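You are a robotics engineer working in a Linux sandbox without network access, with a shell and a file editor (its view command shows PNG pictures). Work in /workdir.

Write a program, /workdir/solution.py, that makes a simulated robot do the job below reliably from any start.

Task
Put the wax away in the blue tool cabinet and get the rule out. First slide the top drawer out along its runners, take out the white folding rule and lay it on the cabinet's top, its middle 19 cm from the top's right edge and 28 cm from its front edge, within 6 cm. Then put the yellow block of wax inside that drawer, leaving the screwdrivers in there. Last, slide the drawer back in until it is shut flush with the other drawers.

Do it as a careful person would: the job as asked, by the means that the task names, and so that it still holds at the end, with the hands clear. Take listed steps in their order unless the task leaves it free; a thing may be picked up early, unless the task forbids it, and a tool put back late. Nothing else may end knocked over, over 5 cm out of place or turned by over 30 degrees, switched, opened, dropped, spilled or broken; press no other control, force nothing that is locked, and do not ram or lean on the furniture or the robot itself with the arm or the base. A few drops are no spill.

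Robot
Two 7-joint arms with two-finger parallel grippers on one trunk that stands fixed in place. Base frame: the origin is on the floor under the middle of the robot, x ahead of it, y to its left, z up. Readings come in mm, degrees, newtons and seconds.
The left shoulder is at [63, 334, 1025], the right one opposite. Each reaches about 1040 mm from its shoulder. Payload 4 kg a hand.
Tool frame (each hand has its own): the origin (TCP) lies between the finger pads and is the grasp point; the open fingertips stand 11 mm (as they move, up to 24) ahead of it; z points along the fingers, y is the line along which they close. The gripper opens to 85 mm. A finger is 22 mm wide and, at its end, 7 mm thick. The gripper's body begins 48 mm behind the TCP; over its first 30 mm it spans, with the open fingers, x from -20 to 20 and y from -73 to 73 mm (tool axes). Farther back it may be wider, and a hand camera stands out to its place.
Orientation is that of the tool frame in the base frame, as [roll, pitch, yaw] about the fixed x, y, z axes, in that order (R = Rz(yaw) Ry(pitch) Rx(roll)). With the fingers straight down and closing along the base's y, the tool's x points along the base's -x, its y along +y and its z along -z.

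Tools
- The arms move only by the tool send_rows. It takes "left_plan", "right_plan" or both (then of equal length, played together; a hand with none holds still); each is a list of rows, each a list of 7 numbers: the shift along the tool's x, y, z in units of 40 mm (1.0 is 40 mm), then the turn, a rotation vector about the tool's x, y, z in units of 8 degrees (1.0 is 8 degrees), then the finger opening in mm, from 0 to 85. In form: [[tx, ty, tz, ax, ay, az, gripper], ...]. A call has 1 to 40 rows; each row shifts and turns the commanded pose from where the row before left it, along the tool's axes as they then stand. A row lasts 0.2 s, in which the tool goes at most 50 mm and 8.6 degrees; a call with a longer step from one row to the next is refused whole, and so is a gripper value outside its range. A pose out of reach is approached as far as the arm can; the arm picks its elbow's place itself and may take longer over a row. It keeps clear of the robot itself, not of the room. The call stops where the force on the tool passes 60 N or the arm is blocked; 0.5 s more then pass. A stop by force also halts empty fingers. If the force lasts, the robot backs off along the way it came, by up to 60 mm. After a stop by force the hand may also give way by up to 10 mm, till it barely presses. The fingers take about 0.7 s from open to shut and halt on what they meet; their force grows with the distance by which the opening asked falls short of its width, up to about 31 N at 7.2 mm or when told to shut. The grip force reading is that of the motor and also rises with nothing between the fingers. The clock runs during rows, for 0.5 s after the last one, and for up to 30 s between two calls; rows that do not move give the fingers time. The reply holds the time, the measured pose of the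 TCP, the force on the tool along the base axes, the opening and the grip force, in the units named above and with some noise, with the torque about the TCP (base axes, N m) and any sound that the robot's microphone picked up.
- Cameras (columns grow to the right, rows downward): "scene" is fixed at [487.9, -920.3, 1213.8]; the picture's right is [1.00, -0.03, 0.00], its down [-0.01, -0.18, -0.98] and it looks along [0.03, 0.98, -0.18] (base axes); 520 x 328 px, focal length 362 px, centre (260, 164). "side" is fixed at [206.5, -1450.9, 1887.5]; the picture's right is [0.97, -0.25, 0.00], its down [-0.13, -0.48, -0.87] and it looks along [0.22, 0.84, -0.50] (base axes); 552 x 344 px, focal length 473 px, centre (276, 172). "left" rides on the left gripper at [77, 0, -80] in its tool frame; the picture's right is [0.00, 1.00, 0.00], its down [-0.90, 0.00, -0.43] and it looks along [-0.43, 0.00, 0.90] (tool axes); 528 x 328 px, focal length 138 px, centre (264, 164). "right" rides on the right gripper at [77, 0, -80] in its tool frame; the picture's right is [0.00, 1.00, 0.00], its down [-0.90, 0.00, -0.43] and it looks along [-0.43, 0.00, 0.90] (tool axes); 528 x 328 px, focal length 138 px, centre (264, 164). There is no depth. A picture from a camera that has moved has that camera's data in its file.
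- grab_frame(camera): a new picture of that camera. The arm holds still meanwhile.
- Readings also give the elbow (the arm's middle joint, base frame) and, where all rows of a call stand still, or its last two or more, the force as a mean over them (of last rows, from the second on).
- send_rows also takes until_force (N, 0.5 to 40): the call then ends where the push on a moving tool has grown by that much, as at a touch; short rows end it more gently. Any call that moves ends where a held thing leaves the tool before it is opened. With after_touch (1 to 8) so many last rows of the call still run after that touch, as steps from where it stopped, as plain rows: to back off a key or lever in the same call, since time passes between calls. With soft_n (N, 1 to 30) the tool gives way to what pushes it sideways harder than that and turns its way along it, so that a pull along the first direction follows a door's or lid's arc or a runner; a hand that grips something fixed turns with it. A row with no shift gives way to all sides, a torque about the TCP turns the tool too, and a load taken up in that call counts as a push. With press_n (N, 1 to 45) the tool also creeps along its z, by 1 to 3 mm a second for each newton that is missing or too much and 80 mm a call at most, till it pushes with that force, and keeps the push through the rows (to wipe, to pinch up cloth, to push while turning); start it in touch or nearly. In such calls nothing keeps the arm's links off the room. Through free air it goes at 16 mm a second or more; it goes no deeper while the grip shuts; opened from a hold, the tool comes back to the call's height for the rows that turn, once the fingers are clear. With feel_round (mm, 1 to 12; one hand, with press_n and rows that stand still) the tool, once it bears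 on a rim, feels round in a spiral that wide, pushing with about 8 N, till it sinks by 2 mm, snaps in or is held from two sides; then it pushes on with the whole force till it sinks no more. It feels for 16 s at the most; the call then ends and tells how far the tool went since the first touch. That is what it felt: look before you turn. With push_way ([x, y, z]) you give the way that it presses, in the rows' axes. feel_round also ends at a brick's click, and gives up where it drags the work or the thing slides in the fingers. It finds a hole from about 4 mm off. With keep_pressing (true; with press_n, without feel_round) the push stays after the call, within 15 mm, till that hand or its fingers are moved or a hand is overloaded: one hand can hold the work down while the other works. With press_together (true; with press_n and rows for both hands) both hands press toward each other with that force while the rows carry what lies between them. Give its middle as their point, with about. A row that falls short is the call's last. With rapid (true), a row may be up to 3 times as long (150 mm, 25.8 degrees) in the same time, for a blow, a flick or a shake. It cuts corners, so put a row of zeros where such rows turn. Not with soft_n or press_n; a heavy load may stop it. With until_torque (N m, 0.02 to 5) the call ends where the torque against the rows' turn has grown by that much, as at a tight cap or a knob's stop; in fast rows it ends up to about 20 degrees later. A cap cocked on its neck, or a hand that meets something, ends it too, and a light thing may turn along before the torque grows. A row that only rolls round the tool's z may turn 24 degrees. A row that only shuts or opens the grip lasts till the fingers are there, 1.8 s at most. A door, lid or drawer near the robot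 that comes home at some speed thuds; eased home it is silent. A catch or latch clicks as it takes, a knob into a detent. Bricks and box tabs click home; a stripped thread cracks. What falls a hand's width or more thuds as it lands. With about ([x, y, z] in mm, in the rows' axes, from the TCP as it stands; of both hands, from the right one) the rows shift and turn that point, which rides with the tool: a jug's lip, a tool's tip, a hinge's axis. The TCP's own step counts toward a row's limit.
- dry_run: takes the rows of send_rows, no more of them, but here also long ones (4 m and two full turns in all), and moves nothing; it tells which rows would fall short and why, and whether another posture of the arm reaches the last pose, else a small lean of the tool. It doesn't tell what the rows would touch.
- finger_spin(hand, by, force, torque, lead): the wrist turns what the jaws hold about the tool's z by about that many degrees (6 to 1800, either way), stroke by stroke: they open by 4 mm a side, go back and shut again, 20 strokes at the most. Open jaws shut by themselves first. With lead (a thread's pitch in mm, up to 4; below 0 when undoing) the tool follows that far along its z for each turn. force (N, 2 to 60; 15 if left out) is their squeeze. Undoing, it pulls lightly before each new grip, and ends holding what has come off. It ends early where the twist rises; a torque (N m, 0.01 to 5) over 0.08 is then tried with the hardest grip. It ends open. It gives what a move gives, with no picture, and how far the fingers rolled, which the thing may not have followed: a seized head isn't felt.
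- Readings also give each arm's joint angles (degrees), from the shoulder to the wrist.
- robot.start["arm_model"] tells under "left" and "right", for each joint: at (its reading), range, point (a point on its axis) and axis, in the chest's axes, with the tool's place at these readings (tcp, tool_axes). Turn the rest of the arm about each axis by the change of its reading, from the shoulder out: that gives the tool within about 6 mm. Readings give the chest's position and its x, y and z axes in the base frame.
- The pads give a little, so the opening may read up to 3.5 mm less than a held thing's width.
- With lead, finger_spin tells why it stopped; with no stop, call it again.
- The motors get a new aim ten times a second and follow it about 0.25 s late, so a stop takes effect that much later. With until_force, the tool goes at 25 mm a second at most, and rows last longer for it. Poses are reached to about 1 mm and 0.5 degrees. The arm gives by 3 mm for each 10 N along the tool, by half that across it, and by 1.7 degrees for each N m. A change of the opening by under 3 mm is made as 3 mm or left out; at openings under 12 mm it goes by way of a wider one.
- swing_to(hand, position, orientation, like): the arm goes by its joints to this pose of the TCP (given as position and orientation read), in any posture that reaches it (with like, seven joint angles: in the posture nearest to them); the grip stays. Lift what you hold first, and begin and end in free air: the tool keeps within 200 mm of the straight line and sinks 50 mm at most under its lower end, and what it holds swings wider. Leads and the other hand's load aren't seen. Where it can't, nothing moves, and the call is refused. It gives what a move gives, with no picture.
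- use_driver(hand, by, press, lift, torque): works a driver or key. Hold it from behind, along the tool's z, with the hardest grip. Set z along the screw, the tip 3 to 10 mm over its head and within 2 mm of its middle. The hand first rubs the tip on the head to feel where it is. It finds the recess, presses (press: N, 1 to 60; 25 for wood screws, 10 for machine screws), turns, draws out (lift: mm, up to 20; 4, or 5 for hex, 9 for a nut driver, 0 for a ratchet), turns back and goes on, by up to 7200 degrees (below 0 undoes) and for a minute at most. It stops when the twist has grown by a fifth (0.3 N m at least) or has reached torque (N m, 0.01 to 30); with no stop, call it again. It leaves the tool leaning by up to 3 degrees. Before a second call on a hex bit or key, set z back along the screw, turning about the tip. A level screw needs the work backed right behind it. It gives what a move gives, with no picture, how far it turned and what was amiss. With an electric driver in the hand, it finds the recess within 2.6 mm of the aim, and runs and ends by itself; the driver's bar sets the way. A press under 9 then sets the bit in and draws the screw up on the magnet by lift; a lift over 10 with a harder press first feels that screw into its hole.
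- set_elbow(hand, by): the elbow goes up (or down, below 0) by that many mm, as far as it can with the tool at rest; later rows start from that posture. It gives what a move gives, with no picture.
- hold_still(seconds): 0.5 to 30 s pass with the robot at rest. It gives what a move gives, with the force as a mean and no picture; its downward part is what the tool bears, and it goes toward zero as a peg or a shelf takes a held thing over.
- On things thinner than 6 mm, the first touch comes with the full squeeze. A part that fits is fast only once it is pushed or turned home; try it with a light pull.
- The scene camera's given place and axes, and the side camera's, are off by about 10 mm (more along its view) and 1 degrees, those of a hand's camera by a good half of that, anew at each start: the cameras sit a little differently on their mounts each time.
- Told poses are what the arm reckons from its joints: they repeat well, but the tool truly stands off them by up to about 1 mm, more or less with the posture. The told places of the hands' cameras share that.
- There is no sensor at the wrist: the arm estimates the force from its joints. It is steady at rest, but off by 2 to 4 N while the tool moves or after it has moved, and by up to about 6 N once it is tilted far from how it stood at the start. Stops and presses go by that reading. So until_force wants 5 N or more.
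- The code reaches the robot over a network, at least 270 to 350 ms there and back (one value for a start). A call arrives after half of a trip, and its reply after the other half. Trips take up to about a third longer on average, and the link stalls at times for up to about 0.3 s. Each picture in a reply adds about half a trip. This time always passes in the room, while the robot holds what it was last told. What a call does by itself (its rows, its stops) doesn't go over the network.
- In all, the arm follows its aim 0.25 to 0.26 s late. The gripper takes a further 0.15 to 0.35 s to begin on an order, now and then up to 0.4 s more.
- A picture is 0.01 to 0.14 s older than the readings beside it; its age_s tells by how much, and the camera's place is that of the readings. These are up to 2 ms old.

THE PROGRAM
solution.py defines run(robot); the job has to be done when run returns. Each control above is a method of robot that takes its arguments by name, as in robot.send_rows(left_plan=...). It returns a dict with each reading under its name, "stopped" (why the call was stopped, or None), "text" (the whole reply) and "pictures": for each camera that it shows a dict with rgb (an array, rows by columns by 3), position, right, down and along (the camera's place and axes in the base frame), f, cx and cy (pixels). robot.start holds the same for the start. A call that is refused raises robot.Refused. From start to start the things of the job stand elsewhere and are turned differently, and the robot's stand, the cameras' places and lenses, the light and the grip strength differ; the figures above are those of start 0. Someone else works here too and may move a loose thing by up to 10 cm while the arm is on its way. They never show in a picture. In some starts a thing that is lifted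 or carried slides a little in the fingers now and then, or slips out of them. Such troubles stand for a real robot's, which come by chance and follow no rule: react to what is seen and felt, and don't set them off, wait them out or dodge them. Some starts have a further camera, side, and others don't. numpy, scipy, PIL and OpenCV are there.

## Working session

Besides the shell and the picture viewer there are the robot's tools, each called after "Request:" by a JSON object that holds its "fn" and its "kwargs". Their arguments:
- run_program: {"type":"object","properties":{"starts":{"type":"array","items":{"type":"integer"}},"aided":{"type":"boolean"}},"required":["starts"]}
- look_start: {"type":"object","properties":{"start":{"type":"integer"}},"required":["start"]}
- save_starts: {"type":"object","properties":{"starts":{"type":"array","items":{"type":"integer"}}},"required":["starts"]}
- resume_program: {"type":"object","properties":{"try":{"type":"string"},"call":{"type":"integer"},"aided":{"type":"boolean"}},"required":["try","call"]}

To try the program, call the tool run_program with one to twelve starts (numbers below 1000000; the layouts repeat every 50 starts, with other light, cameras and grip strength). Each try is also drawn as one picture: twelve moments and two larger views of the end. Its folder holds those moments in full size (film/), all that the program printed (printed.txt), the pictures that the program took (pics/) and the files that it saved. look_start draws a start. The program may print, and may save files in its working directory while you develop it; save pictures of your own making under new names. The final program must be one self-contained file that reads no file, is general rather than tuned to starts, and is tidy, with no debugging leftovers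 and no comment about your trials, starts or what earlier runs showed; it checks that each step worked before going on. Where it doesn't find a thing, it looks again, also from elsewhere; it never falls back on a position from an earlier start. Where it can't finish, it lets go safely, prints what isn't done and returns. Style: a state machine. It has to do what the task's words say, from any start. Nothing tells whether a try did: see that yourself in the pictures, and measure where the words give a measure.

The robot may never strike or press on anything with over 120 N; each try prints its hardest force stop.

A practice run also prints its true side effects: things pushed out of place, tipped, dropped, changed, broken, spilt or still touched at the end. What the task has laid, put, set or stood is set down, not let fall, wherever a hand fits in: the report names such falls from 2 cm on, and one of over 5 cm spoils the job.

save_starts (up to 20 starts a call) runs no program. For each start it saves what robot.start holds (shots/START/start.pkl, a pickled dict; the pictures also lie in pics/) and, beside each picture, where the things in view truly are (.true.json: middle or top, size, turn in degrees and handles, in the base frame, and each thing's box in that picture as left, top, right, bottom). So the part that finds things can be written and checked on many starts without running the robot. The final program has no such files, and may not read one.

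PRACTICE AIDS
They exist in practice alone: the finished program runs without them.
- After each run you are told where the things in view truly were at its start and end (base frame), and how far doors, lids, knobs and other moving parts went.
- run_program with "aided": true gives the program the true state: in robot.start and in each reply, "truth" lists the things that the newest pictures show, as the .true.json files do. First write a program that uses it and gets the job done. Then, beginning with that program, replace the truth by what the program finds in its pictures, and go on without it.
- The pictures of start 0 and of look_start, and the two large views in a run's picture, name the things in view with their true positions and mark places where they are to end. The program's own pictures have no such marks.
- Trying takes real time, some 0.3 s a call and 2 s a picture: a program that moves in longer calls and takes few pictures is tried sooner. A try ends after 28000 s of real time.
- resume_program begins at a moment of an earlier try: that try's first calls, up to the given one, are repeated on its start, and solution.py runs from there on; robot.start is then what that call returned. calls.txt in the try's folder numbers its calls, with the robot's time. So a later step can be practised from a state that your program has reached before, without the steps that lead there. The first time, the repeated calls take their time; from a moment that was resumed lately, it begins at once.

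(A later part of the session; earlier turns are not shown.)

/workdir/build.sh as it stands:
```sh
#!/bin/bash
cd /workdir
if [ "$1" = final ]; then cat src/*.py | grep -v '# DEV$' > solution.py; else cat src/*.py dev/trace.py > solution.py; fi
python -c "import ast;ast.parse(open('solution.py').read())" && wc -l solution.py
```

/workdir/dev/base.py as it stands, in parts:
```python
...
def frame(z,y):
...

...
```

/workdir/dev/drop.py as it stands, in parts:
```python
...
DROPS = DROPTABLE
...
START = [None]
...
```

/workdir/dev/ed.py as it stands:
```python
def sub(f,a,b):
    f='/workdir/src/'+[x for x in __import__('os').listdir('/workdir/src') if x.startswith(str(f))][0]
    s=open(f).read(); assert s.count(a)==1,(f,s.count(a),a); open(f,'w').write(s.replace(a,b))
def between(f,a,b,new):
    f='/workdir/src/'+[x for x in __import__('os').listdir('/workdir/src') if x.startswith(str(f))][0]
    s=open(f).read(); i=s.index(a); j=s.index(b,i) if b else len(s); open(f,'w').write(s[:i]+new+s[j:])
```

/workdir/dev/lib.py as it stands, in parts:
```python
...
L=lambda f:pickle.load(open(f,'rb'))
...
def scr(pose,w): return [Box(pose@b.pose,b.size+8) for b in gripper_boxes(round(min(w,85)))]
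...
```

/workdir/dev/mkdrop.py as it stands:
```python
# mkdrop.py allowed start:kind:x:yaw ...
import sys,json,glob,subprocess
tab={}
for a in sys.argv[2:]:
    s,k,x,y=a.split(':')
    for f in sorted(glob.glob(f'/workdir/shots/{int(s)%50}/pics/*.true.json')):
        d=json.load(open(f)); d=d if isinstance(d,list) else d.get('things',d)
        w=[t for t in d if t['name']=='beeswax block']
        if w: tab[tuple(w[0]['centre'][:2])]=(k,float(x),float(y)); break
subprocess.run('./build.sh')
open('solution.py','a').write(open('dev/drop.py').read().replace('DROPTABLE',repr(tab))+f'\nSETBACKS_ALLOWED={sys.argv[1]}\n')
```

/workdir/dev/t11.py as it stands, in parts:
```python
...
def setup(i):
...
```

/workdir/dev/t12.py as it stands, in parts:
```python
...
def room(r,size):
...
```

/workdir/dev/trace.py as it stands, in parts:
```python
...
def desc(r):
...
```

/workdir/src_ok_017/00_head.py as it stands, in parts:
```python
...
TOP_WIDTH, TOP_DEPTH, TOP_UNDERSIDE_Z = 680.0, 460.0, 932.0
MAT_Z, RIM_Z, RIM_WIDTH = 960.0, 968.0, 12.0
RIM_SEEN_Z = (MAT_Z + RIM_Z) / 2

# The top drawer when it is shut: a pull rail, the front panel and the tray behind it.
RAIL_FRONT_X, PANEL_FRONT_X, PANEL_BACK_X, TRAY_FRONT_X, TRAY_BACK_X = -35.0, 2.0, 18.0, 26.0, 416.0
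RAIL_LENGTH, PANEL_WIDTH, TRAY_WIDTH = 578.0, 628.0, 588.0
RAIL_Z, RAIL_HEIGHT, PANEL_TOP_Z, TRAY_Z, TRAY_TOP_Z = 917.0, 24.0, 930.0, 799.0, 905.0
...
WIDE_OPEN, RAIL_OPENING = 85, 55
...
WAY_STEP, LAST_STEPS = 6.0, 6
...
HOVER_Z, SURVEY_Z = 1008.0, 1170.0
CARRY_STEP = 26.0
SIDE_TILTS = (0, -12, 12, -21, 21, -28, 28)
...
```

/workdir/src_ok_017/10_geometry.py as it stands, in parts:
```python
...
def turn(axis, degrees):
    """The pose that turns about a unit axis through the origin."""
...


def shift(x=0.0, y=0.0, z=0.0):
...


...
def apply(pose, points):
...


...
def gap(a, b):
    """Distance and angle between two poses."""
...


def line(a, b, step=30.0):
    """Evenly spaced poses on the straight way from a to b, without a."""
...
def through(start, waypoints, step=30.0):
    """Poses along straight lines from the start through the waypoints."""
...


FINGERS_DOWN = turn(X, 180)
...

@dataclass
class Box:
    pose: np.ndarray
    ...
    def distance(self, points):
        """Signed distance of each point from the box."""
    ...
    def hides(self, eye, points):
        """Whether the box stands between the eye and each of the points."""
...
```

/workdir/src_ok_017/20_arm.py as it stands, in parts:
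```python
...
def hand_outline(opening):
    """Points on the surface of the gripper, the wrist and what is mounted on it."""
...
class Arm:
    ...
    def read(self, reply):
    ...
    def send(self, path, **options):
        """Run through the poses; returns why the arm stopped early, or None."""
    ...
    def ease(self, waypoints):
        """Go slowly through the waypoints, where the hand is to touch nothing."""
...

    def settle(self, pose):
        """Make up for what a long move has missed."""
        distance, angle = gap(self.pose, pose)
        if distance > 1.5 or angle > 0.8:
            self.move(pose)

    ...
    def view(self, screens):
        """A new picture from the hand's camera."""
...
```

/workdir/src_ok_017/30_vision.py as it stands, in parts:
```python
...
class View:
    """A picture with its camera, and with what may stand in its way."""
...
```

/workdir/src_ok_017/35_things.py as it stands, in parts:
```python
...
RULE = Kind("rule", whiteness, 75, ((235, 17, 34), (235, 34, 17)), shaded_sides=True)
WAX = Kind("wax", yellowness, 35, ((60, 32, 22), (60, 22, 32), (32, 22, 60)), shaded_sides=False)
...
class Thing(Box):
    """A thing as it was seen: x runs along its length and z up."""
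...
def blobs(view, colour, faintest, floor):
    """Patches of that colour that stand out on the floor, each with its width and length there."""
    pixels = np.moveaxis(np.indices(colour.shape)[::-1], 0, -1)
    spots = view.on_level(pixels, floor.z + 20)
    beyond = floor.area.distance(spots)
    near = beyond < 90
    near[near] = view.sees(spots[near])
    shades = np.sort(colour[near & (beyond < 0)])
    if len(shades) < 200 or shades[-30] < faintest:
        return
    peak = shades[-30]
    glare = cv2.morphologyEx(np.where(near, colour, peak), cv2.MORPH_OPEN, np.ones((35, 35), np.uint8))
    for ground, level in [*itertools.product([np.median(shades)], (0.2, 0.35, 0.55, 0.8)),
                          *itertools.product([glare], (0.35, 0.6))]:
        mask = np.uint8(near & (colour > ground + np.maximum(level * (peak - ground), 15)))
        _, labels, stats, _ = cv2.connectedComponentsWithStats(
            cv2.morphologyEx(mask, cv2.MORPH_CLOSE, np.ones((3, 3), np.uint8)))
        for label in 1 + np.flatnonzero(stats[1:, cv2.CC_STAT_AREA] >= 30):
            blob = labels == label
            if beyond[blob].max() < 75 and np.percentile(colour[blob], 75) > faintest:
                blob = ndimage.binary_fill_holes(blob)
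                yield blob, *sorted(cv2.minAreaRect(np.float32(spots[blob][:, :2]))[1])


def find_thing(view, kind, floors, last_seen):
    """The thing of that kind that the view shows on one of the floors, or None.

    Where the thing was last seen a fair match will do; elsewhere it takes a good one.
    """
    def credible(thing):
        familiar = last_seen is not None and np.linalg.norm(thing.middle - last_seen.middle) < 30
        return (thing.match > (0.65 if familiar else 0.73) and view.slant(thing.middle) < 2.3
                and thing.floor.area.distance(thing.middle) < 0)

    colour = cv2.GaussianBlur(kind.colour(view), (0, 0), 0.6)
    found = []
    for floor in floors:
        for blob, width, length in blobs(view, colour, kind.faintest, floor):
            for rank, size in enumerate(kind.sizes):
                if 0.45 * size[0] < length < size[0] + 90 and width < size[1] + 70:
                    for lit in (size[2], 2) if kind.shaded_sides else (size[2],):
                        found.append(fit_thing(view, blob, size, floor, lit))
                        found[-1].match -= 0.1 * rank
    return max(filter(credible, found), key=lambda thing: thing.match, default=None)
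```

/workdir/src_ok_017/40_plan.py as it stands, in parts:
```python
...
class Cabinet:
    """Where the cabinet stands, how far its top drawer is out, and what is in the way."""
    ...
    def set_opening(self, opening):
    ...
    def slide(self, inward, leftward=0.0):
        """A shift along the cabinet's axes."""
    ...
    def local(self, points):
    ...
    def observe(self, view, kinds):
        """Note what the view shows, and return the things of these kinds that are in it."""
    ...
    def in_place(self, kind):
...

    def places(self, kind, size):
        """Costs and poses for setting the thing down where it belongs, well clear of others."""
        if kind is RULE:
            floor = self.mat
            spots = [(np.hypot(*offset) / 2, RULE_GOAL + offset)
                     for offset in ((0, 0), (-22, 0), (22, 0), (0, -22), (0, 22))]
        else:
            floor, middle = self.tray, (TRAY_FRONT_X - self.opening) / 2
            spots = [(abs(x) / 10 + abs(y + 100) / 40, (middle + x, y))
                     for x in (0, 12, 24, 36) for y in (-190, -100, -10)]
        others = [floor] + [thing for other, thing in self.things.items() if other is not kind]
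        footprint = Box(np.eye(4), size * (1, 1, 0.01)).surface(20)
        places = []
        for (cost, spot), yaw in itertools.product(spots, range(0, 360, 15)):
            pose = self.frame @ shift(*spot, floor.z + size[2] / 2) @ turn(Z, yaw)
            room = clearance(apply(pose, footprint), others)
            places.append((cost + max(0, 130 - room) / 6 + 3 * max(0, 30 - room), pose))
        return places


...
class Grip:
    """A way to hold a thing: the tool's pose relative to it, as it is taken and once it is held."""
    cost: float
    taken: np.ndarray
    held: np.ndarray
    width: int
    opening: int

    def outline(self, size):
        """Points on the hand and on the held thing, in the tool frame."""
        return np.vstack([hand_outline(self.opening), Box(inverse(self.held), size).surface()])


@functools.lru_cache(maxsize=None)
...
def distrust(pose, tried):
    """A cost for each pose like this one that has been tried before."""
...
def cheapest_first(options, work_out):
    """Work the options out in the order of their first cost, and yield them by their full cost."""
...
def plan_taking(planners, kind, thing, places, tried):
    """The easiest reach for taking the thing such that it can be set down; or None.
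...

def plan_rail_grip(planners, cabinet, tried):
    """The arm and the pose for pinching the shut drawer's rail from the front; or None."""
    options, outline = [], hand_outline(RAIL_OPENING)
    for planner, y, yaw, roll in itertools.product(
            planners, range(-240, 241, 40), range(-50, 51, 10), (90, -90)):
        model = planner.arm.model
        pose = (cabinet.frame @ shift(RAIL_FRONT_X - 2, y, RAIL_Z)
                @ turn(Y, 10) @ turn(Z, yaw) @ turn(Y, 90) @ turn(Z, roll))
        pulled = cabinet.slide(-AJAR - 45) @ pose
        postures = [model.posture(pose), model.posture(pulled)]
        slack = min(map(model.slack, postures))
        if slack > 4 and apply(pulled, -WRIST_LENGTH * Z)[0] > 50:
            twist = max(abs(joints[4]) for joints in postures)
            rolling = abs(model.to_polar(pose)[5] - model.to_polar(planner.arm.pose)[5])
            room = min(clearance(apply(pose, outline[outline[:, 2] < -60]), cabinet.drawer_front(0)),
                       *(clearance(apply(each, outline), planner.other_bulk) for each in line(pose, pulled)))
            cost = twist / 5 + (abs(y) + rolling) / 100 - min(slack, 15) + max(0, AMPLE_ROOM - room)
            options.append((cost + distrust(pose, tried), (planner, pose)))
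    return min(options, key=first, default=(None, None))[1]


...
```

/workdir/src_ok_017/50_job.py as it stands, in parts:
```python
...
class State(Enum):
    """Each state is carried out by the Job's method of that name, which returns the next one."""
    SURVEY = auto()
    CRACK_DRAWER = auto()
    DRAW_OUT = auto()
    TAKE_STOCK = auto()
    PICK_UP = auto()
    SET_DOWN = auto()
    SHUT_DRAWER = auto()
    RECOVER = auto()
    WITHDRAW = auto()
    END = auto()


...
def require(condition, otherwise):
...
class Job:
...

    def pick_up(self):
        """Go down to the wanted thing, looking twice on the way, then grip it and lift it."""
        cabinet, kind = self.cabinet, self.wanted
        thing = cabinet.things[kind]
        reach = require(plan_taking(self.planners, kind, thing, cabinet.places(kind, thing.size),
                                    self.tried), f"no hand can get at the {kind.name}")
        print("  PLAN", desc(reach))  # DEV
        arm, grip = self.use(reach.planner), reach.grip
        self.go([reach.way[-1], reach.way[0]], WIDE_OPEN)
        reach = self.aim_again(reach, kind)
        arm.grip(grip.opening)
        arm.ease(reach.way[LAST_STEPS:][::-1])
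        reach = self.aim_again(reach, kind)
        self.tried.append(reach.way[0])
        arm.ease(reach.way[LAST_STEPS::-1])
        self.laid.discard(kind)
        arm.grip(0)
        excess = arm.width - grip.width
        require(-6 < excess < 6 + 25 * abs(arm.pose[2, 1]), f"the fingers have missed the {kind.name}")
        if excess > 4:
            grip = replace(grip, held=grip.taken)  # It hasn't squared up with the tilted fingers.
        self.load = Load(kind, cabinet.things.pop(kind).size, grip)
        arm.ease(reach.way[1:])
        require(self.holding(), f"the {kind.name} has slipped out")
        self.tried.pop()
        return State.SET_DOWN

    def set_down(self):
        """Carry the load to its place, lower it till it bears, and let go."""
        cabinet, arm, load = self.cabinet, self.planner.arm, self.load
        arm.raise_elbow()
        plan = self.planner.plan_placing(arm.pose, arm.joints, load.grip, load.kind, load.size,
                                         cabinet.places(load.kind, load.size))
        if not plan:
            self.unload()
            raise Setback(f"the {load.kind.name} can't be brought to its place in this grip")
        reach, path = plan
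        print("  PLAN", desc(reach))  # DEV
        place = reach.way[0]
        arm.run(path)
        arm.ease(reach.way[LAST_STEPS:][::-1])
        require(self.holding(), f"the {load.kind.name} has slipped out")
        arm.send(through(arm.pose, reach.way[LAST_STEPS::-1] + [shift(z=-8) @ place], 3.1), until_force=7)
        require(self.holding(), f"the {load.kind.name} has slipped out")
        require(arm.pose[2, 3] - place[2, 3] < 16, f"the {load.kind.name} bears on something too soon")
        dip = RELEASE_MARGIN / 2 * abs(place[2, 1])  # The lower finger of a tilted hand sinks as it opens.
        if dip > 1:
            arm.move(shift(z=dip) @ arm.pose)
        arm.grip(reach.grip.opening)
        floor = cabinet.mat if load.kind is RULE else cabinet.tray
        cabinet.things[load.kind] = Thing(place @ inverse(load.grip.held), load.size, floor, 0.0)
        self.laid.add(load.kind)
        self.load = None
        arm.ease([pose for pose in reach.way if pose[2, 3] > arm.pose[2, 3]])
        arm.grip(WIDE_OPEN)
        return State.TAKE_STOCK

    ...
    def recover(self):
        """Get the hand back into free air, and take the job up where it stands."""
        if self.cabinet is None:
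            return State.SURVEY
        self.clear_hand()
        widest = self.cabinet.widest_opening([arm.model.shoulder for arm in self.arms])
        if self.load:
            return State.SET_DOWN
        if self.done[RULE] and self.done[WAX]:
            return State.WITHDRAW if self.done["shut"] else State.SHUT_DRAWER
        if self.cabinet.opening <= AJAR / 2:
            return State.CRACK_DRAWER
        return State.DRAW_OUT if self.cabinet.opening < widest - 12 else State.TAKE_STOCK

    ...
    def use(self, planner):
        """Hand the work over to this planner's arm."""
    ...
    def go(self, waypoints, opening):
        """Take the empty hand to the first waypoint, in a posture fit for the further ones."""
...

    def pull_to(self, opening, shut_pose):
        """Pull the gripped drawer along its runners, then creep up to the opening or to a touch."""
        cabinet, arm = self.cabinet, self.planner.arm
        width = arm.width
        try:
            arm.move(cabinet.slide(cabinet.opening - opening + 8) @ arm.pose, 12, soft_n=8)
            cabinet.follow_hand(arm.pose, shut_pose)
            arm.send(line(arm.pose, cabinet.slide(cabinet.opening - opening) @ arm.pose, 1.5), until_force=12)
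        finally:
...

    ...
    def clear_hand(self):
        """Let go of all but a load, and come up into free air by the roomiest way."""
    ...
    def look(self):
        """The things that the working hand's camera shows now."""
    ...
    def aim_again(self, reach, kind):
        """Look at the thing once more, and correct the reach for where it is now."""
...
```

View /workdir/view/z.png

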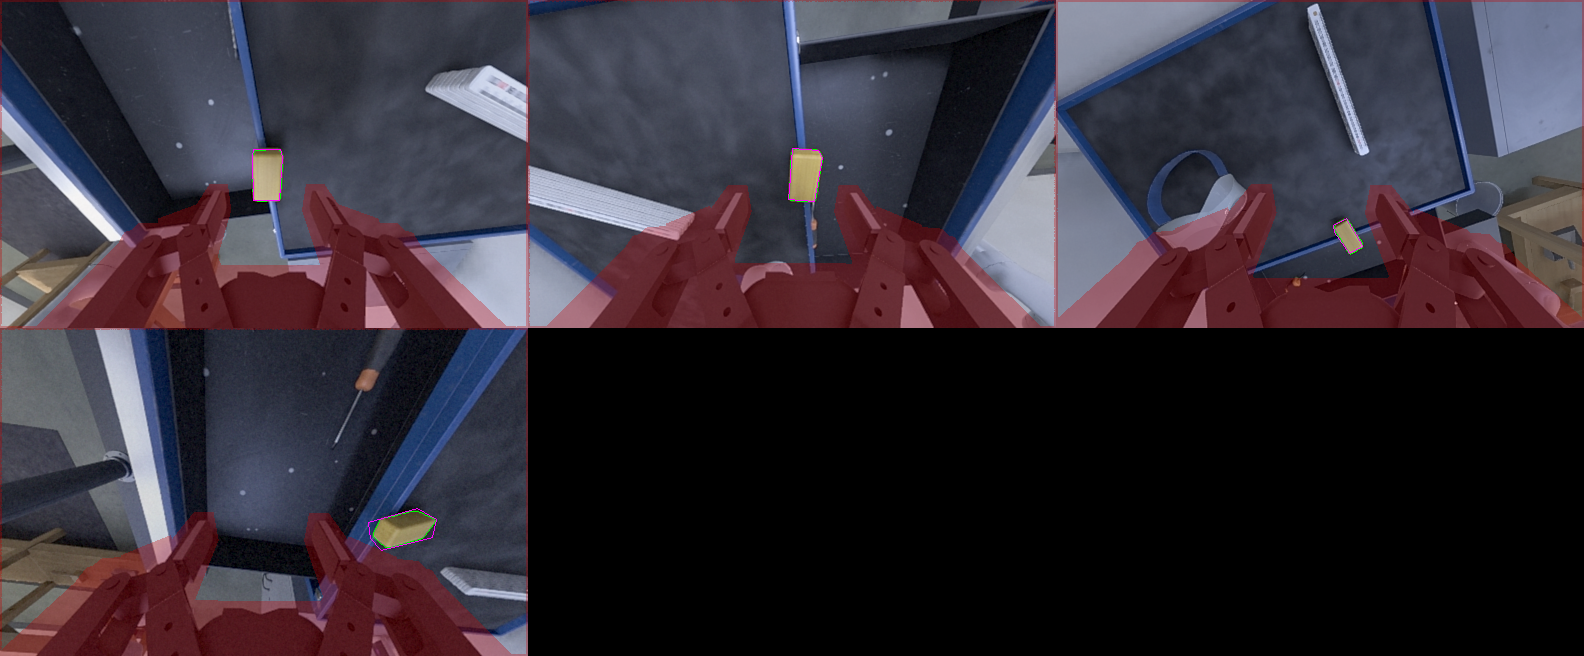

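```bash
cd /workdir && python - <<'E'
exec(open('dev/ed.py').read())
# things on the rim
sub(35,"    near = beyond < 90\n","    near = beyond < OVERHANG + 15\n")
sub(35,"beyond[blob].max() < 75 and","beyond[blob].max() < OVERHANG and")
sub(35,"thing.floor.area.distance(thing.middle) < 0)","thing.floor.area.distance(thing.middle) < RIM_WIDTH + 5)")
sub(35,"""    return max(filter(credible, found), key=lambda thing: thing.match, default=None)""",
"""    found = [thing for thing in found if credible(thing)]
    # What juts out over the top's edge would also pass for a thing in the drawer behind it.
    in_front = [thing for thing in found if not any(
        other.floor.z > thing.floor.z and other.hides(view.eye, thing.middle) for other in found)]
    return max(in_front, key=lambda thing: thing.match, default=None)""")
sub("00","RIM_SEEN_Z = (MAT_Z + RIM_Z) / 2\n","RIM_SEEN_Z = (MAT_Z + RIM_Z) / 2\nOVERHANG = 115.0\n")
# dragging
sub(40,'''    """A way to hold a thing: the tool's pose relative to it, as it is taken and once it is held."""''',
'''    """A way to hold a thing: the tool's pose relative to it, as it is taken and once it is held.

    With a width of 0 the shut fingers only bear on the thing.
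    """''')
sub(40,'''        """Points on the hand and on the held thing, in the tool frame."""
''','''        """Points on the hand and on the held thing, in the tool frame."""
        if not self.width:
            return hand_outline(self.opening)
''')
sub(40,'''@dataclass
class Reach:''','''def touches(size):
    """Every way to set the shut fingers on top of a box of this size."""
    found = []
    for yaw, lean, tilt, offset in itertools.product(
            (0, 90, 180, 270), range(-45, 46, 15), range(-45, 46, 15), (0, -0.25, 0.25)):
        attitude = turn(Z, yaw) @ turn(X, tilt) @ turn(Y, lean) @ FINGERS_DOWN
        points = apply(attitude, hand_outline(0))
        lowest = points[points[:, 2] < points[:, 2].min() + 1].mean(axis=0)
        pose = shift(*(offset * size[0], 0, size[2] / 2) - lowest) @ attitude
        found.append(Grip((abs(lean) + abs(tilt)) / 2 + 60 * abs(offset), pose, pose, 0, 0))
    return found


@dataclass
class Reach:''')
sub(40,'''def plan_rail_grip(''','''def plan_dragging(planners, kind, thing, drag, tried):
    """The easiest reach for bearing on the thing such that it can be dragged; or None."""
    def work_out(cost, planner, touch):
        pose = thing.pose @ touch.taken
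        end = planner.reach(0, touch, drag @ pose, kind, thing.size)
        return end and planner.reach(cost + end.cost + distrust(pose, tried), touch, pose, kind, thing.size)

    options = [(touch.cost, planner, touch) for touch in touches(thing.size) for planner in planners]
    return next(cheapest_first(options, work_out), None)


def plan_rail_grip(''')
sub(40,'''    def places(self, kind, size):''','''    def drag_to_the_open(self, thing):
        """A short shift that brings the thing nearer to where a hand has the most room."""
        x = TOP_DEPTH / 2 if thing.floor.z == MAT_Z else (TRAY_FRONT_X - self.opening) / 2
        way = ((x, 0) - self.local(thing.middle)[:2]) * (1, 0.4)
        return self.slide(*way * min(1.0, DRAG_LENGTH / np.linalg.norm(way)))

    def places(self, kind, size):''')
sub("00","CARRY_STEP = 26.0","CARRY_STEP, DRAG_LENGTH = 26.0, 70.0")
sub(50,"    PICK_UP = auto()\n","    PICK_UP = auto()\n    DRAG_FREE = auto()\n")
between(50,'    def pick_up(self):','        self.laid.discard(kind)','''    def pick_up(self):
        """Go down to the wanted thing, grip it and lift it."""
        cabinet, kind = self.cabinet, self.wanted
        thing = cabinet.things[kind]
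        reach = plan_taking(self.planners, kind, thing, cabinet.places(kind, thing.size), self.tried)
        if reach is None:
            return State.DRAG_FREE
        reach = self.approach(reach, kind)
        arm, grip = self.planner.arm, reach.grip
        arm.ease(reach.way[LAST_STEPS::-1])
''')
sub(50,'''    def set_down(self):''','''    def drag_free(self):
        """Bear lightly on a thing that has no room for the fingers, and slide it into the open."""
        cabinet, kind = self.cabinet, self.wanted
        drag = cabinet.drag_to_the_open(cabinet.things[kind])
        reach = plan_dragging(self.planners, kind, cabinet.things[kind], drag, self.tried)
        if reach is None and cabinet.in_place(kind):
            self.laid.add(kind)
            return State.TAKE_STOCK
        reach = self.approach(require(reach, f"no hand can get at the {kind.name}"), kind)
        arm, before = self.planner.arm, cabinet.things[kind]
        require(arm.touch_down(reach.way), f"the fingers have missed the {kind.name}")
        arm.send(line(arm.pose, drag @ arm.pose, 5), until_force=20)
        self.clear_hand()
        after = self.look().get(kind)
        require(after and gap(after.pose, before.pose)[0] > 15, f"the {kind.name} hasn't come along")
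        return State.TAKE_STOCK

    def set_down(self):''')
sub(50,'''        arm.send(through(arm.pose, reach.way[LAST_STEPS::-1] + [shift(z=-8) @ place], 3.1), until_force=7)
''','''        arm.touch_down(reach.way)
''')
sub(20,'''    def settle(self, pose):''','''    def touch_down(self, way):
        """Go down the last stretch of a way till the hand bears on something; tells whether it does."""
        path = through(self.pose, way[LAST_STEPS::-1] + [shift(z=-8) @ way[0]], 3.1)
        return self.send(path, until_force=7) is not None

    def pause(self):
        self.read(self.robot.hold_still(seconds=0.5))

    def settle(self, pose):''')
sub(50,'''            return State.SURVEY
        self.clear_hand()
''','''            return State.SURVEY
        self.planner.arm.pause()
        self.clear_hand()
''')
sub(50,'''    def pull_to(self''','''    def approach(self, reach, kind):
        """Come close over the thing, looking twice on the way; returns the corrected reach."""
        print("  PLAN", desc(reach))  # DEV
        arm = self.use(reach.planner)
        self.go([reach.way[-1], reach.way[0]], WIDE_OPEN)
        reach = self.aim_again(reach, kind)
        arm.grip(reach.grip.opening)
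        arm.ease(reach.way[LAST_STEPS:][::-1])
        reach = self.aim_again(reach, kind)
        self.tried.append(reach.way[0])
        return reach

    def pull_to(self''')
E
./build.sh; cat dev/lib.py; cat dev/t17.py; cat dev/t16.py
```

```text
1606 solution.py
import glob,json,time
for _f in sorted(glob.glob('/workdir/src/*.py'))+['/workdir/dev/trace.py']: exec(compile(open(_f).read(),_f,'exec'))
L=lambda f:pickle.load(open(f,'rb'))
def truth(i):
    th={}
    for f in glob.glob(f'/workdir/shots/{i}/pics/*.true.json'):
        for t in json.load(open(f))['things']: th[t['name']]=t
    t=th['tool cabinet top']; return th,shift(*t['top'][:2])@turn(Z,t['yaw']+90)@shift(-230)
def scr(pose,w): return [Box(pose@b.pose,b.size+8) for b in gripper_boxes(round(min(w,85)))]
def spose(s,h):
    p=shift(*s[h+'_position']); p[:3,:3]=Rotation.from_euler('xyz',s[h+'_orientation'],degrees=True).as_matrix(); return p
def err(C,F):
    d=inverse(C)@F; return np.r_[d[:2,3],heading(d[:3,0])]
# t17.py run:n:kind : replay first n shots, then plan
__name__='x'; exec(open('dev/t11.py').read())
for a in sys.argv[1:]:
    run,n,k=a.split(':'); R=[L(f) for f in sorted(glob.glob(f'runs/{run}/shot_*.pkl'))]; k={'r':RULE,'w':WAX}[k]
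    fr=R[-1]['frame']; mounts={list(r['pictures'])[0]:r['mount'] for r in R}; cab=Cabinet(fr)
    pl=setup(0)[3]
    for p in pl: p.cabinet=cab
    for r in R[:int(n)]:
        h,pic=list(r['pictures'].items())[0]
        if r.get('opening',0)!=cab.opening: cab.set_opening(r['opening'])
        cab.observe(View(pic,mounts[h],scr(r['pose'],max(r['width'],0))),[WAX,RULE] if 'frame' in r else [WAX])
    r,p,txt=plan(cab,pl,k); print(a,txt)
    for x in (r,p):
        if x:
            m=x.planner.arm.model; P=np.vstack([apply(q,x.grip.outline(cab.things[k].size)) for q in x.way])
            print('   w',x.grip.width,'at',cab.local(x.way[0][:3,3]),'strain',[round(m.strain(m.posture(q))) for q in (x.way[0],x.way[-1])],'solid',round(clearance(P,cab.parts)),'loose',round(min(999,clearance(P,[cab.mat,cab.tray]))),m.posture(x.way[-1]))
exec(open('dev/lib.py').read())
from multiprocessing import Pool
orig=fit_thing
def one(f):
    global fit_thing
    r=L(f)
    if 'frame' not in r: return []
    pic=list(r['pictures'].values())[0]; out=[]
    for kind,nm in ((RULE,'folding rule'),(WAX,'beeswax block')):
        cab=Cabinet(r['frame']); cab.set_opening(r['opening']); c=[]
        def fit_thing(view,blob,*a):
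            t=orig(view,blob,*a); c.append((t,blob)); return t
        v=View(pic,r['mount'],scr(r['pose'],max(r['width'],0))); got=cab.observe(v,[kind]).get(kind); col=kind.colour(v)
        tt=r['TRUTH'].get(nm)
        for ok in (True,False):
            cc=[(t,b) for t,b in c if (tt is not None and np.linalg.norm(t.middle-tt['centre'])<40)==ok and t.floor.area.distance(t.middle)<0]
            if cc:
                t,b=max(cc,key=lambda x:x[0].match); d=t.middle-v.eye
                out.append((f[5:-4],kind.name,ok,t is got,t.match,np.percentile(col[b],75),np.percentile(col[b],75)/np.percentile(whiteness(v),99),np.percentile(col[b],75)/np.median(whiteness(v)),np.hypot(*d[:2])/-d[2],b.sum(),t.floor.z))
    return out
if __name__=='__main__':
    fs=sorted(sum([glob.glob(f'runs/{a}*/shot_*.pkl') for a in sys.argv[1:]],[]))
    with Pool(2) as p: R=sum(p.map(one,fs),[])
    pickle.dump(R,open('/tmp/R.pkl','wb')); np.set_printoptions(precision=2)
    for k in ('rule','wax'):
        T=np.array([r[4:] for r in R if r[1]==k and r[2] and r[3]]); print(k,len(T)); print(np.percentile(T,[0,2,10,50,90,98,100],axis=0))
        for r in sorted([r for r in R if r[1]==k and not r[2]],key=lambda r:-r[4])[:14]: print('  ',r[0],r[3],np.array(r[4:]))
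```

```bash
cd /workdir && cat > dev/t18.py <<'E'
# t18.py runs... : finder on saved shots, listing wrong finds
exec(open('dev/lib.py').read())
from multiprocessing import Pool
def one(f):
    r=L(f)
    if 'frame' not in r: return []
    pic=list(r['pictures'].values())[0]; out=[]
    cab=Cabinet(r['frame']); cab.set_opening(r['opening']); t0=time.time()
    got=cab.observe(View(pic,r['mount'],scr(r['pose'],max(r['width'],0))),[RULE,WAX])
    for kind,nm in ((RULE,'folding rule'),(WAX,'beeswax block')):
        t=got.get(kind); tt=r['TRUTH'].get(nm)
        if t: out.append((f[5:-4],kind.name,round(t.match,2),cab.local(t.middle).round(),round(np.linalg.norm(t.middle-tt['centre'])) if tt else 999,round(time.time()-t0,1)))
    return out
if __name__=='__main__':
    cv2.setNumThreads(1)
    fs=sorted(sum([glob.glob(f'runs/{a}*/shot_*.pkl') for a in sys.argv[1:]],[]))
    with Pool(2) as p: R=sum(p.map(one,fs),[])
    print(len(fs),'shots',len(R),'finds; time',np.percentile([r[5] for r in R],[50,100]))
    for r in R:
        if r[4]>14: print(*r)
E
OMP_NUM_THREADS=1 python dev/t18.py 019 017
cat > dev/t19.py <<'E'
# t19.py layout kind:size:x,y,yaw ... : taking / dragging plans for a thing in the tray
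__name__='x'; exec(open('dev/t11.py').read())
s=setup(int(sys.argv[1])); pl=s[3]; cab=pl[0].cabinet
for a in sys.argv[2:]:
    k,i,p=a.split(':'); k={'r':RULE,'w':WAX}[k]; size=np.array(k.sizes[int(i)]); x,y,yaw=map(float,p.split(','))
    t=cab.things[k]=Thing(cab.frame@shift(x,y,TRAY_Z+size[2]/2)@turn(Z,yaw),size,cab.tray,1)
    t0=time.time(); r=plan_taking(pl,k,t,cab.places(k,size),[]); t1=time.time()
    d=plan_dragging(pl,k,t,cab.drag_to_the_open(t),[])
    print(a,'|',desc(r),f'{t1-t0:.0f}s |',desc(d),f'{time.time()-t1:.0f}s'); del cab.things[k]
E
sed -n 1,30p dev/t11.py
```

```text
413 shots 353 finds; time [2.3 4.8]
019_start3/shot_11_left rule 0.93 [-151. -102.  816.] 18 2.4
019_start7/shot_20_right wax 0.97 [  15. -160.  971.] 15 1.4
019_start7/shot_21_right rule 0.94 [ 253. -138.  977.] 32 2.5
019_start7/shot_22_right rule 0.96 [ 253. -135.  977.] 33 2.7
019_start7/shot_29_left rule 0.76 [ 260. -137.  977.] 26 3.3
exec(open('dev/lib.py').read())
import types
trace=lambda *a:None
def setup(i):
    s=L(f'shots/{i}/start.pkl'); th,C=truth(i); rob=types.SimpleNamespace(start=s)
    arms=[Arm(rob,h) for h in HANDS]; cab=Cabinet(C)
    cab.set_opening(cab.widest_opening([a.model.shoulder for a in arms]))
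    return th,C,cab,[Planner(cab,*arms),Planner(cab,*arms[::-1])]
def plan(cab,pl,kind):
    t0=time.time(); thing=cab.things[kind]; places=cab.places(kind,thing.size)
    r=plan_taking(pl,kind,thing,places,[]); p=None
    if r: p=r.planner.plan_placing(r.way[-1],r.planner.arm.model.posture(r.way[-1]),r.grip,kind,thing.size,places)[0]
    return r,p,f"{desc(r)} -> {desc(p)} {time.time()-t0:.1f}s"
if __name__=='__main__':
  rng=np.random.default_rng(int(sys.argv[1]))
  for i in map(int,sys.argv[2:]):
    th,C,cab,pl=setup(i)
    w=th['beeswax block']; cab.things[WAX]=Thing(shift(*w['centre'])@turn(Z,w['yaw']),np.array(WAX.sizes[0]),cab.mat,1)
    while 1:
        u,v,y=rng.uniform(105,150),rng.uniform(-220,-20),rng.uniform(0,180)
        t=Thing(C@shift(u-cab.opening,v,816)@turn(Z,y),np.array(RULE.sizes[0]),cab.tray,1)
        if cab.tray.area.distance(t.corners()).max()<0: break
    cab.things[RULE]=t
    r,p,txt=plan(cab,pl,RULE)
    if p: cab.things[RULE]=Thing(p.way[0]@inverse(p.grip.held),t.size,cab.mat,1)
    else: del cab.things[RULE]
    print(i,cab.opening,f'({u:.0f},{v:.0f},{y:.0f})',txt,'|',plan(cab,pl,WAX)[2],flush=True)
```

```bash
cd /workdir && OMP_NUM_THREADS=1 python dev/t19.py 5 r:1:-153,-281,0 r:0:-151,-270,0 r:0:-151,-288,0 r:1:-20,-100,90 r:1:10,-100,90 r:1:50,-100,90 r:0:20,-100,90 > /tmp/a.txt & cd /workdir; OMP_NUM_THREADS=1 python dev/t19.py 1 r:1:-272,-100,90 r:0:-280,-100,90 r:1:40,-100,20 w:0:0,-100,90 w:0:40,-100,0 w:0:-270,-265,90 w:0:-272,-100,90; wait; cat /tmp/a.txt
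```

```text
r:1:-272,-100,90 | NONE 2s | l c130/g15 o0 r368 l(-27,13) roll-26 aside14 6s
r:0:-280,-100,90 | NONE 7s | NONE 6s
r:1:40,-100,20 | l c141/g70 o63 r541 l(20,-22) roll-138 aside-179 1s | l c39/g38 o0 r536 l(40,-22) roll-29 aside-16 2s
w:0:0,-100,90 | r c170/g52 o61 r541 l(-41,5) roll-115 aside-63 1s | r c36/g30 o0 r534 l(-37,-28) roll148 aside-34 2s
w:0:40,-100,0 | NONE 0s | r c117/g60 o0 r561 l(-57,-18) roll162 aside-60 3s
w:0:-270,-265,90 | NONE 1s | l c108/g22 o0 r526 l(-33,-6) roll-14 aside12 4s
w:0:-272,-100,90 | l c49/g14 o85 r368 l(-36,18) roll-116 aside17 1s | l c94/g15 o0 r368 l(-27,13) roll-26 aside13 7s
r:1:-153,-281,0 | NONE 2s | l c161/g30 o0 r482 l(-38,-27) roll50 aside0 5s
r:0:-151,-270,0 | NONE 7s | l c41/g30 o0 r474 l(-39,-26) roll49 aside0 5s
r:0:-151,-288,0 | NONE 6s | NONE 4s
r:1:-20,-100,90 | l c159/g57 o72 r468 l(30,0) roll-90 aside-71 1s | r c27/g22 o0 r585 l(-33,-31) roll43 aside-8 3s
r:1:10,-100,90 | NONE 0s | r c34/g22 o0 r607 l(-32,-32) roll135 aside-44 2s
r:1:50,-100,90 | NONE 0s | r c160/g22 o0 r635 l(-30,-33) roll47 aside-78 2s
r:0:20,-100,90 | l c179/g94 o52 r500 l(40,-19) roll-84 aside-113 6s | r c98/g22 o0 r615 l(-31,-32) roll136 aside-54 4s
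```

```bash
cd /workdir && python - <<'E'
exec(open('dev/ed.py').read())
sub("00","578.0, 628.0, 588.0","578.0, 628.0, 596.0")
sub(40,"points[:, 2].min() + 1].mean","points[:, 2].min() + 2.5].mean")
E
cat >> dev/drop.py <<'E'
_pick = Job.pick_up
def _pick_up(self):
    kind, x0, y0 = DROPS[START[0]]
    if kind == 'drag' and not getattr(self, 'dragged', False):
        cab = self.cabinet
        d = (x0, y0) - cab.local(cab.things[RULE].middle)[:2]
        if y0 == 0: d[1] = 0
        n = np.linalg.norm(d)
        self.drags = getattr(self, 'drags', 0) + 1
        if n > 15 and self.drags < 4:
            cab.drag_to_the_open = lambda thing: cab.slide(*d * min(1, 110 / n))
            print('  DROP drag', d)
            return State.DRAG_FREE
        self.dragged = True
        del cab.drag_to_the_open
    return _pick(self)
Job.pick_up = _pick_up
E
grep -h 'SEEN #10 rule' runs/01[0156]_start*/printed.txt /dev/null -H | sed 's/runs.//; s/.printed.txt: *SEEN #10 rule//; s/ m0.*//' | tr '\n' ';'
python dev/mkdrop.py 6 5:rule:-22:0 7:wax:4:80 14:wax:10:10 17:drag:35:0 8:drag:-290:0 20:rule:40:20
```

```text
010_start0 [-171. -146.  816.] yaw 54;010_start1 [-165. -150.  816.] yaw 133;010_start2 [-160. -153.  816.] yaw 120;010_start3 [-171.  -87.  816.] yaw 85;011_start21 [-170.  -73.  816.] yaw 130;011_start22 [-223. -233.  816.] yaw 38;011_start27 [-186. -185.  816.] yaw 8;011_start4 [-25. -26. 816.] yaw 44;011_start5 [-230. -224.  816.] yaw 15;011_start6 [-180. -143.  816.] yaw 90;011_start7 [-181. -141.  816.] yaw 61;015_start10 [-169.  -22.  816.] yaw 67;015_start11 [-194. -142.  816.] yaw 55;015_start12 [-197.  -22.  816.] yaw 131;015_start14 [-194.  -88.  816.] yaw 77;015_start15 [-182.  -89.  816.] yaw 75;015_start154 [-32. -23. 816.] yaw 47;015_start16 [-167. -221.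  816.] yaw 26;015_start17 [-161.  -21.  816.] yaw 88;015_start8 [-202. -137.  816.] yaw 98;015_start9 [-170.  -31.  816.] yaw 126;016_start18 [-161.  -51.  816.] yaw 144;016_start19 [-179.  -22.  816.] yaw 94;016_start20 [-212.  -18.  816.] yaw 98;016_start23 [-180. -173.  816.] yaw 50;016_start24 [-192.  -47.  816.] yaw 62 m1.00  err [2. 1. 0.] 0 clutter 453 60;016_start25 [-166.  -87.  816.] yaw 133;016_start26 [-211.  -97.  816.] yaw 68;016_start28 [-170.  -37.  816.] yaw 36;016_start29 [-189.  -36.  816.] yaw 123;016_start77 [-187. -184.  816.] yaw 8;1606 solution.py
```

Request:
{"fn": "run_program", "kwargs": {"starts": [5,7,14,67,58,70], "aided": true}}

```text
start 5: the program ran to its end; ended at 225 s after 77 calls; force stops 0; side effects: folding rule was dropped, not set down; picture: runs/020_start5/film.png
truly, at the start (base frame, mm): top tool cabinet drawer middle [609.0, 200.0, 841.0], slid to 0.0 (shut 0.0, open 375.0); tool cabinet top top [718.0, 200.0, 960.0], turned -90.0 degrees; beeswax block middle [555.0, 153.0, 971.0], turned -134.0 degrees; safety goggles middle [699.0, 355.0, 997.0], turned -75.0 degrees
truly, at the end (base frame, mm): top tool cabinet drawer middle [294.0, 200.0, 841.0], slid to 315.0 (shut 0.0, open 375.0); folding rule middle [344.0, -47.0, 807.0], turned 180.0 degrees; tool cabinet top top [718.0, 200.0, 960.0], turned -90.0 degrees; beeswax block middle [555.0, 153.0, 971.0], turned -134.0 degrees; top tool cabinet drawer inside top [394.0, 200.0, 799.0], turned -90.0 degrees; stubby screwdriver middle [257.0, 389.0, 815.0], turned -65.0 degrees; safety goggles middle [699.0, 355.0, 997.0], turned -75.0 degrees; flat screwdriver middle [477.0, 299.0, 814.0], turned -95.0 degrees
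truly, parts that move: top tool cabinet drawer slides from 0 (shut) to 375 (open) mm: 0 at the start, 0 to 315 on the way, 315 at the end; second tool cabinet drawer slides from 0 (shut) to 375 (open) mm: 0 at the start, 0 to 0 on the way, 0 at the end; third tool cabinet drawer slides from 0 (shut) to 375 (open) mm: 0 at the start, 0 to 0 on the way, 0 at the end

start 7: the program ran to its end; ended at 338 s after 105 calls; force stops 0; side effects: none; picture: runs/020_start7/film.png
truly, at the start (base frame, mm): top tool cabinet drawer middle [659.0, 100.0, 841.0], slid to 0.0 (shut 0.0, open 375.0); tool cabinet top top [768.0, 100.0, 960.0], turned -90.0 degrees; beeswax block middle [601.0, -100.0, 971.0], turned 28.0 degrees; safety goggles middle [648.0, 200.0, 997.0], turned -75.0 degrees
truly, at the end (base frame, mm): top tool cabinet drawer middle [659.0, 100.0, 841.0], slid to -0.0 (shut 0.0, open 375.0); folding rule middle [820.0, -53.0, 977.0], turned 150.0 degrees; tool cabinet top top [768.0, 100.0, 960.0], turned -90.0 degrees; beeswax block middle [710.0, -6.0, 810.0], turned 90.0 degrees; safety goggles middle [648.0, 200.0, 997.0], turned -75.0 degrees
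truly, parts that move: top tool cabinet drawer slides from 0 (shut) to 375 (open) mm: 0 at the start, 0 to 316.6 on the way, -0 at the end; second tool cabinet drawer slides from 0 (shut) to 375 (open) mm: 0 at the start, 0 to 0 on the way, 0 at the end; third tool cabinet drawer slides from 0 (shut) to 375 (open) mm: 0 at the start, 0 to 0 on the way, 0 at the end

start 14: the program ran to its end; ended at 358 s after 123 calls; force stops 0; side effects: wax tipped; picture: runs/020_start14/film.png
truly, at the start (base frame, mm): top tool cabinet drawer middle [609.0, 150.0, 841.0], slid to 0.0 (shut 0.0, open 375.0); tool cabinet top top [718.0, 150.0, 960.0], turned -90.0 degrees; beeswax block middle [627.0, 166.0, 971.0], turned 15.0 degrees; safety goggles middle [699.0, 317.0, 997.0], turned -75.0 degrees
truly, at the end (base frame, mm): top tool cabinet drawer middle [294.0, 150.0, 841.0], slid to 315.0 (shut 0.0, open 375.0); folding rule middle [750.0, -4.0, 977.0], turned -15.0 degrees; tool cabinet top top [718.0, 150.0, 960.0], turned -90.0 degrees; beeswax block middle [351.0, 77.0, 815.0], turned 6.0 degrees; top tool cabinet drawer inside top [394.0, 150.0, 799.0], turned -90.0 degrees; stubby screwdriver middle [257.0, 339.0, 815.0], turned -65.0 degrees; safety goggles middle [699.0, 317.0, 997.0], turned -75.0 degrees; flat screwdriver middle [477.0, 249.0, 814.0], turned -95.0 degrees
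truly, parts that move: top tool cabinet drawer slides from 0 (shut) to 375 (open) mm: 0 at the start, 0 to 315 on the way, 315 at the end; second tool cabinet drawer slides from 0 (shut) to 375 (open) mm: 0 at the start, 0 to 0 on the way, 0 at the end; third tool cabinet drawer slides from 0 (shut) to 375 (open) mm: 0 at the start, 0 to 0 on the way, 0 at the end

start 67: the program ran to its end; ended at 412 s after 120 calls; force stops 0; side effects: none; picture: runs/020_start67/film.png
truly, at the start (base frame, mm): top tool cabinet drawer middle [609.0, 100.0, 841.0], slid to 0.0 (shut 0.0, open 375.0); tool cabinet top top [718.0, 100.0, 960.0], turned -90.0 degrees; beeswax block middle [560.0, 176.0, 971.0], turned -7.0 degrees; safety goggles middle [699.0, 328.0, 997.0], turned -75.0 degrees
truly, at the end (base frame, mm): top tool cabinet drawer middle [609.0, 100.0, 841.0], slid to -0.0 (shut 0.0, open 375.0); folding rule middle [771.0, -54.0, 977.0], turned -30.0 degrees; tool cabinet top top [718.0, 100.0, 960.0], turned -90.0 degrees; beeswax block middle [663.0, -5.0, 810.0], turned -45.0 degrees; safety goggles middle [699.0, 328.0, 997.0], turned -75.0 degrees
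truly, parts that move: top tool cabinet drawer slides from 0 (shut) to 375 (open) mm: 0 at the start, 0 to 316.3 on the way, -0 at the end; second tool cabinet drawer slides from 0 (shut) to 375 (open) mm: 0 at the start, 0 to 0 on the way, 0 at the end; third tool cabinet drawer slides from 0 (shut) to 375 (open) mm: 0 at the start, 0 to 0 on the way, 0 at the end

start 58: the program ran to its end; ended at 311 s after 93 calls; force stops 0; side effects: none; picture: runs/020_start58/film.png
truly, at the start (base frame, mm): top tool cabinet drawer middle [609.0, 200.0, 841.0], slid to 0.0 (shut 0.0, open 375.0); tool cabinet top top [718.0, 200.0, 960.0], turned -90.0 degrees; beeswax block middle [588.0, -31.0, 971.0], turned 42.0 degrees; safety goggles middle [699.0, 389.0, 997.0], turned -75.0 degrees
truly, at the end (base frame, mm): top tool cabinet drawer middle [609.0, 200.0, 841.0], slid to -0.0 (shut 0.0, open 375.0); folding rule middle [768.0, 46.0, 977.0], turned -45.0 degrees; tool cabinet top top [718.0, 200.0, 960.0], turned -90.0 degrees; beeswax block middle [661.0, 100.0, 810.0], turned 75.0 degrees; safety goggles middle [699.0, 389.0, 997.0], turned -75.0 degrees; stubby screwdriver middle [572.0, 389.0, 815.0], turned -65.0 degrees
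truly, parts that move: top tool cabinet drawer slides from 0 (shut) to 375 (open) mm: 0 at the start, 0 to 317.6 on the way, -0 at the end; second tool cabinet drawer slides from 0 (shut) to 375 (open) mm: 0 at the start, 0 to 0 on the way, 0 at the end; third tool cabinet drawer slides from 0 (shut) to 375 (open) mm: 0 at the start, 0 to 0 on the way, 0 at the end

start 70: the program ran to its end; ended at 212 s after 80 calls; force stops 0; side effects: none; picture: runs/020_start70/film.png
truly, at the start (base frame, mm): top tool cabinet drawer middle [609.0, 100.0, 841.0], slid to 0.0 (shut 0.0, open 375.0); tool cabinet top top [718.0, 100.0, 960.0], turned -90.0 degrees; beeswax block middle [529.0, 87.0, 971.0], turned -94.0 degrees; safety goggles middle [699.0, 322.0, 997.0], turned -75.0 degrees
truly, at the end (base frame, mm): top tool cabinet drawer middle [294.0, 100.0, 841.0], slid to 314.6 (shut 0.0, open 375.0); folding rule middle [770.0, -52.0, 977.0], turned -180.0 degrees; tool cabinet top top [718.0, 100.0, 960.0], turned -90.0 degrees; beeswax block middle [529.0, 87.0, 971.0], turned -94.0 degrees; top tool cabinet drawer inside top [394.0, 100.0, 799.0], turned -90.0 degrees; stubby screwdriver middle [257.0, 289.0, 815.0], turned -65.0 degrees; safety goggles middle [699.0, 322.0, 997.0], turned -75.0 degrees
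truly, parts that move: top tool cabinet drawer slides from 0 (shut) to 375 (open) mm: 0 at the start, 0 to 314.6 on the way, 314.6 at the end; second tool cabinet drawer slides from 0 (shut) to 375 (open) mm: 0 at the start, 0 to 0 on the way, 0 at the end; third tool cabinet drawer slides from 0 (shut) to 375 (open) mm: 0 at the start, 0 to 0 on the way, 0 at the end
```

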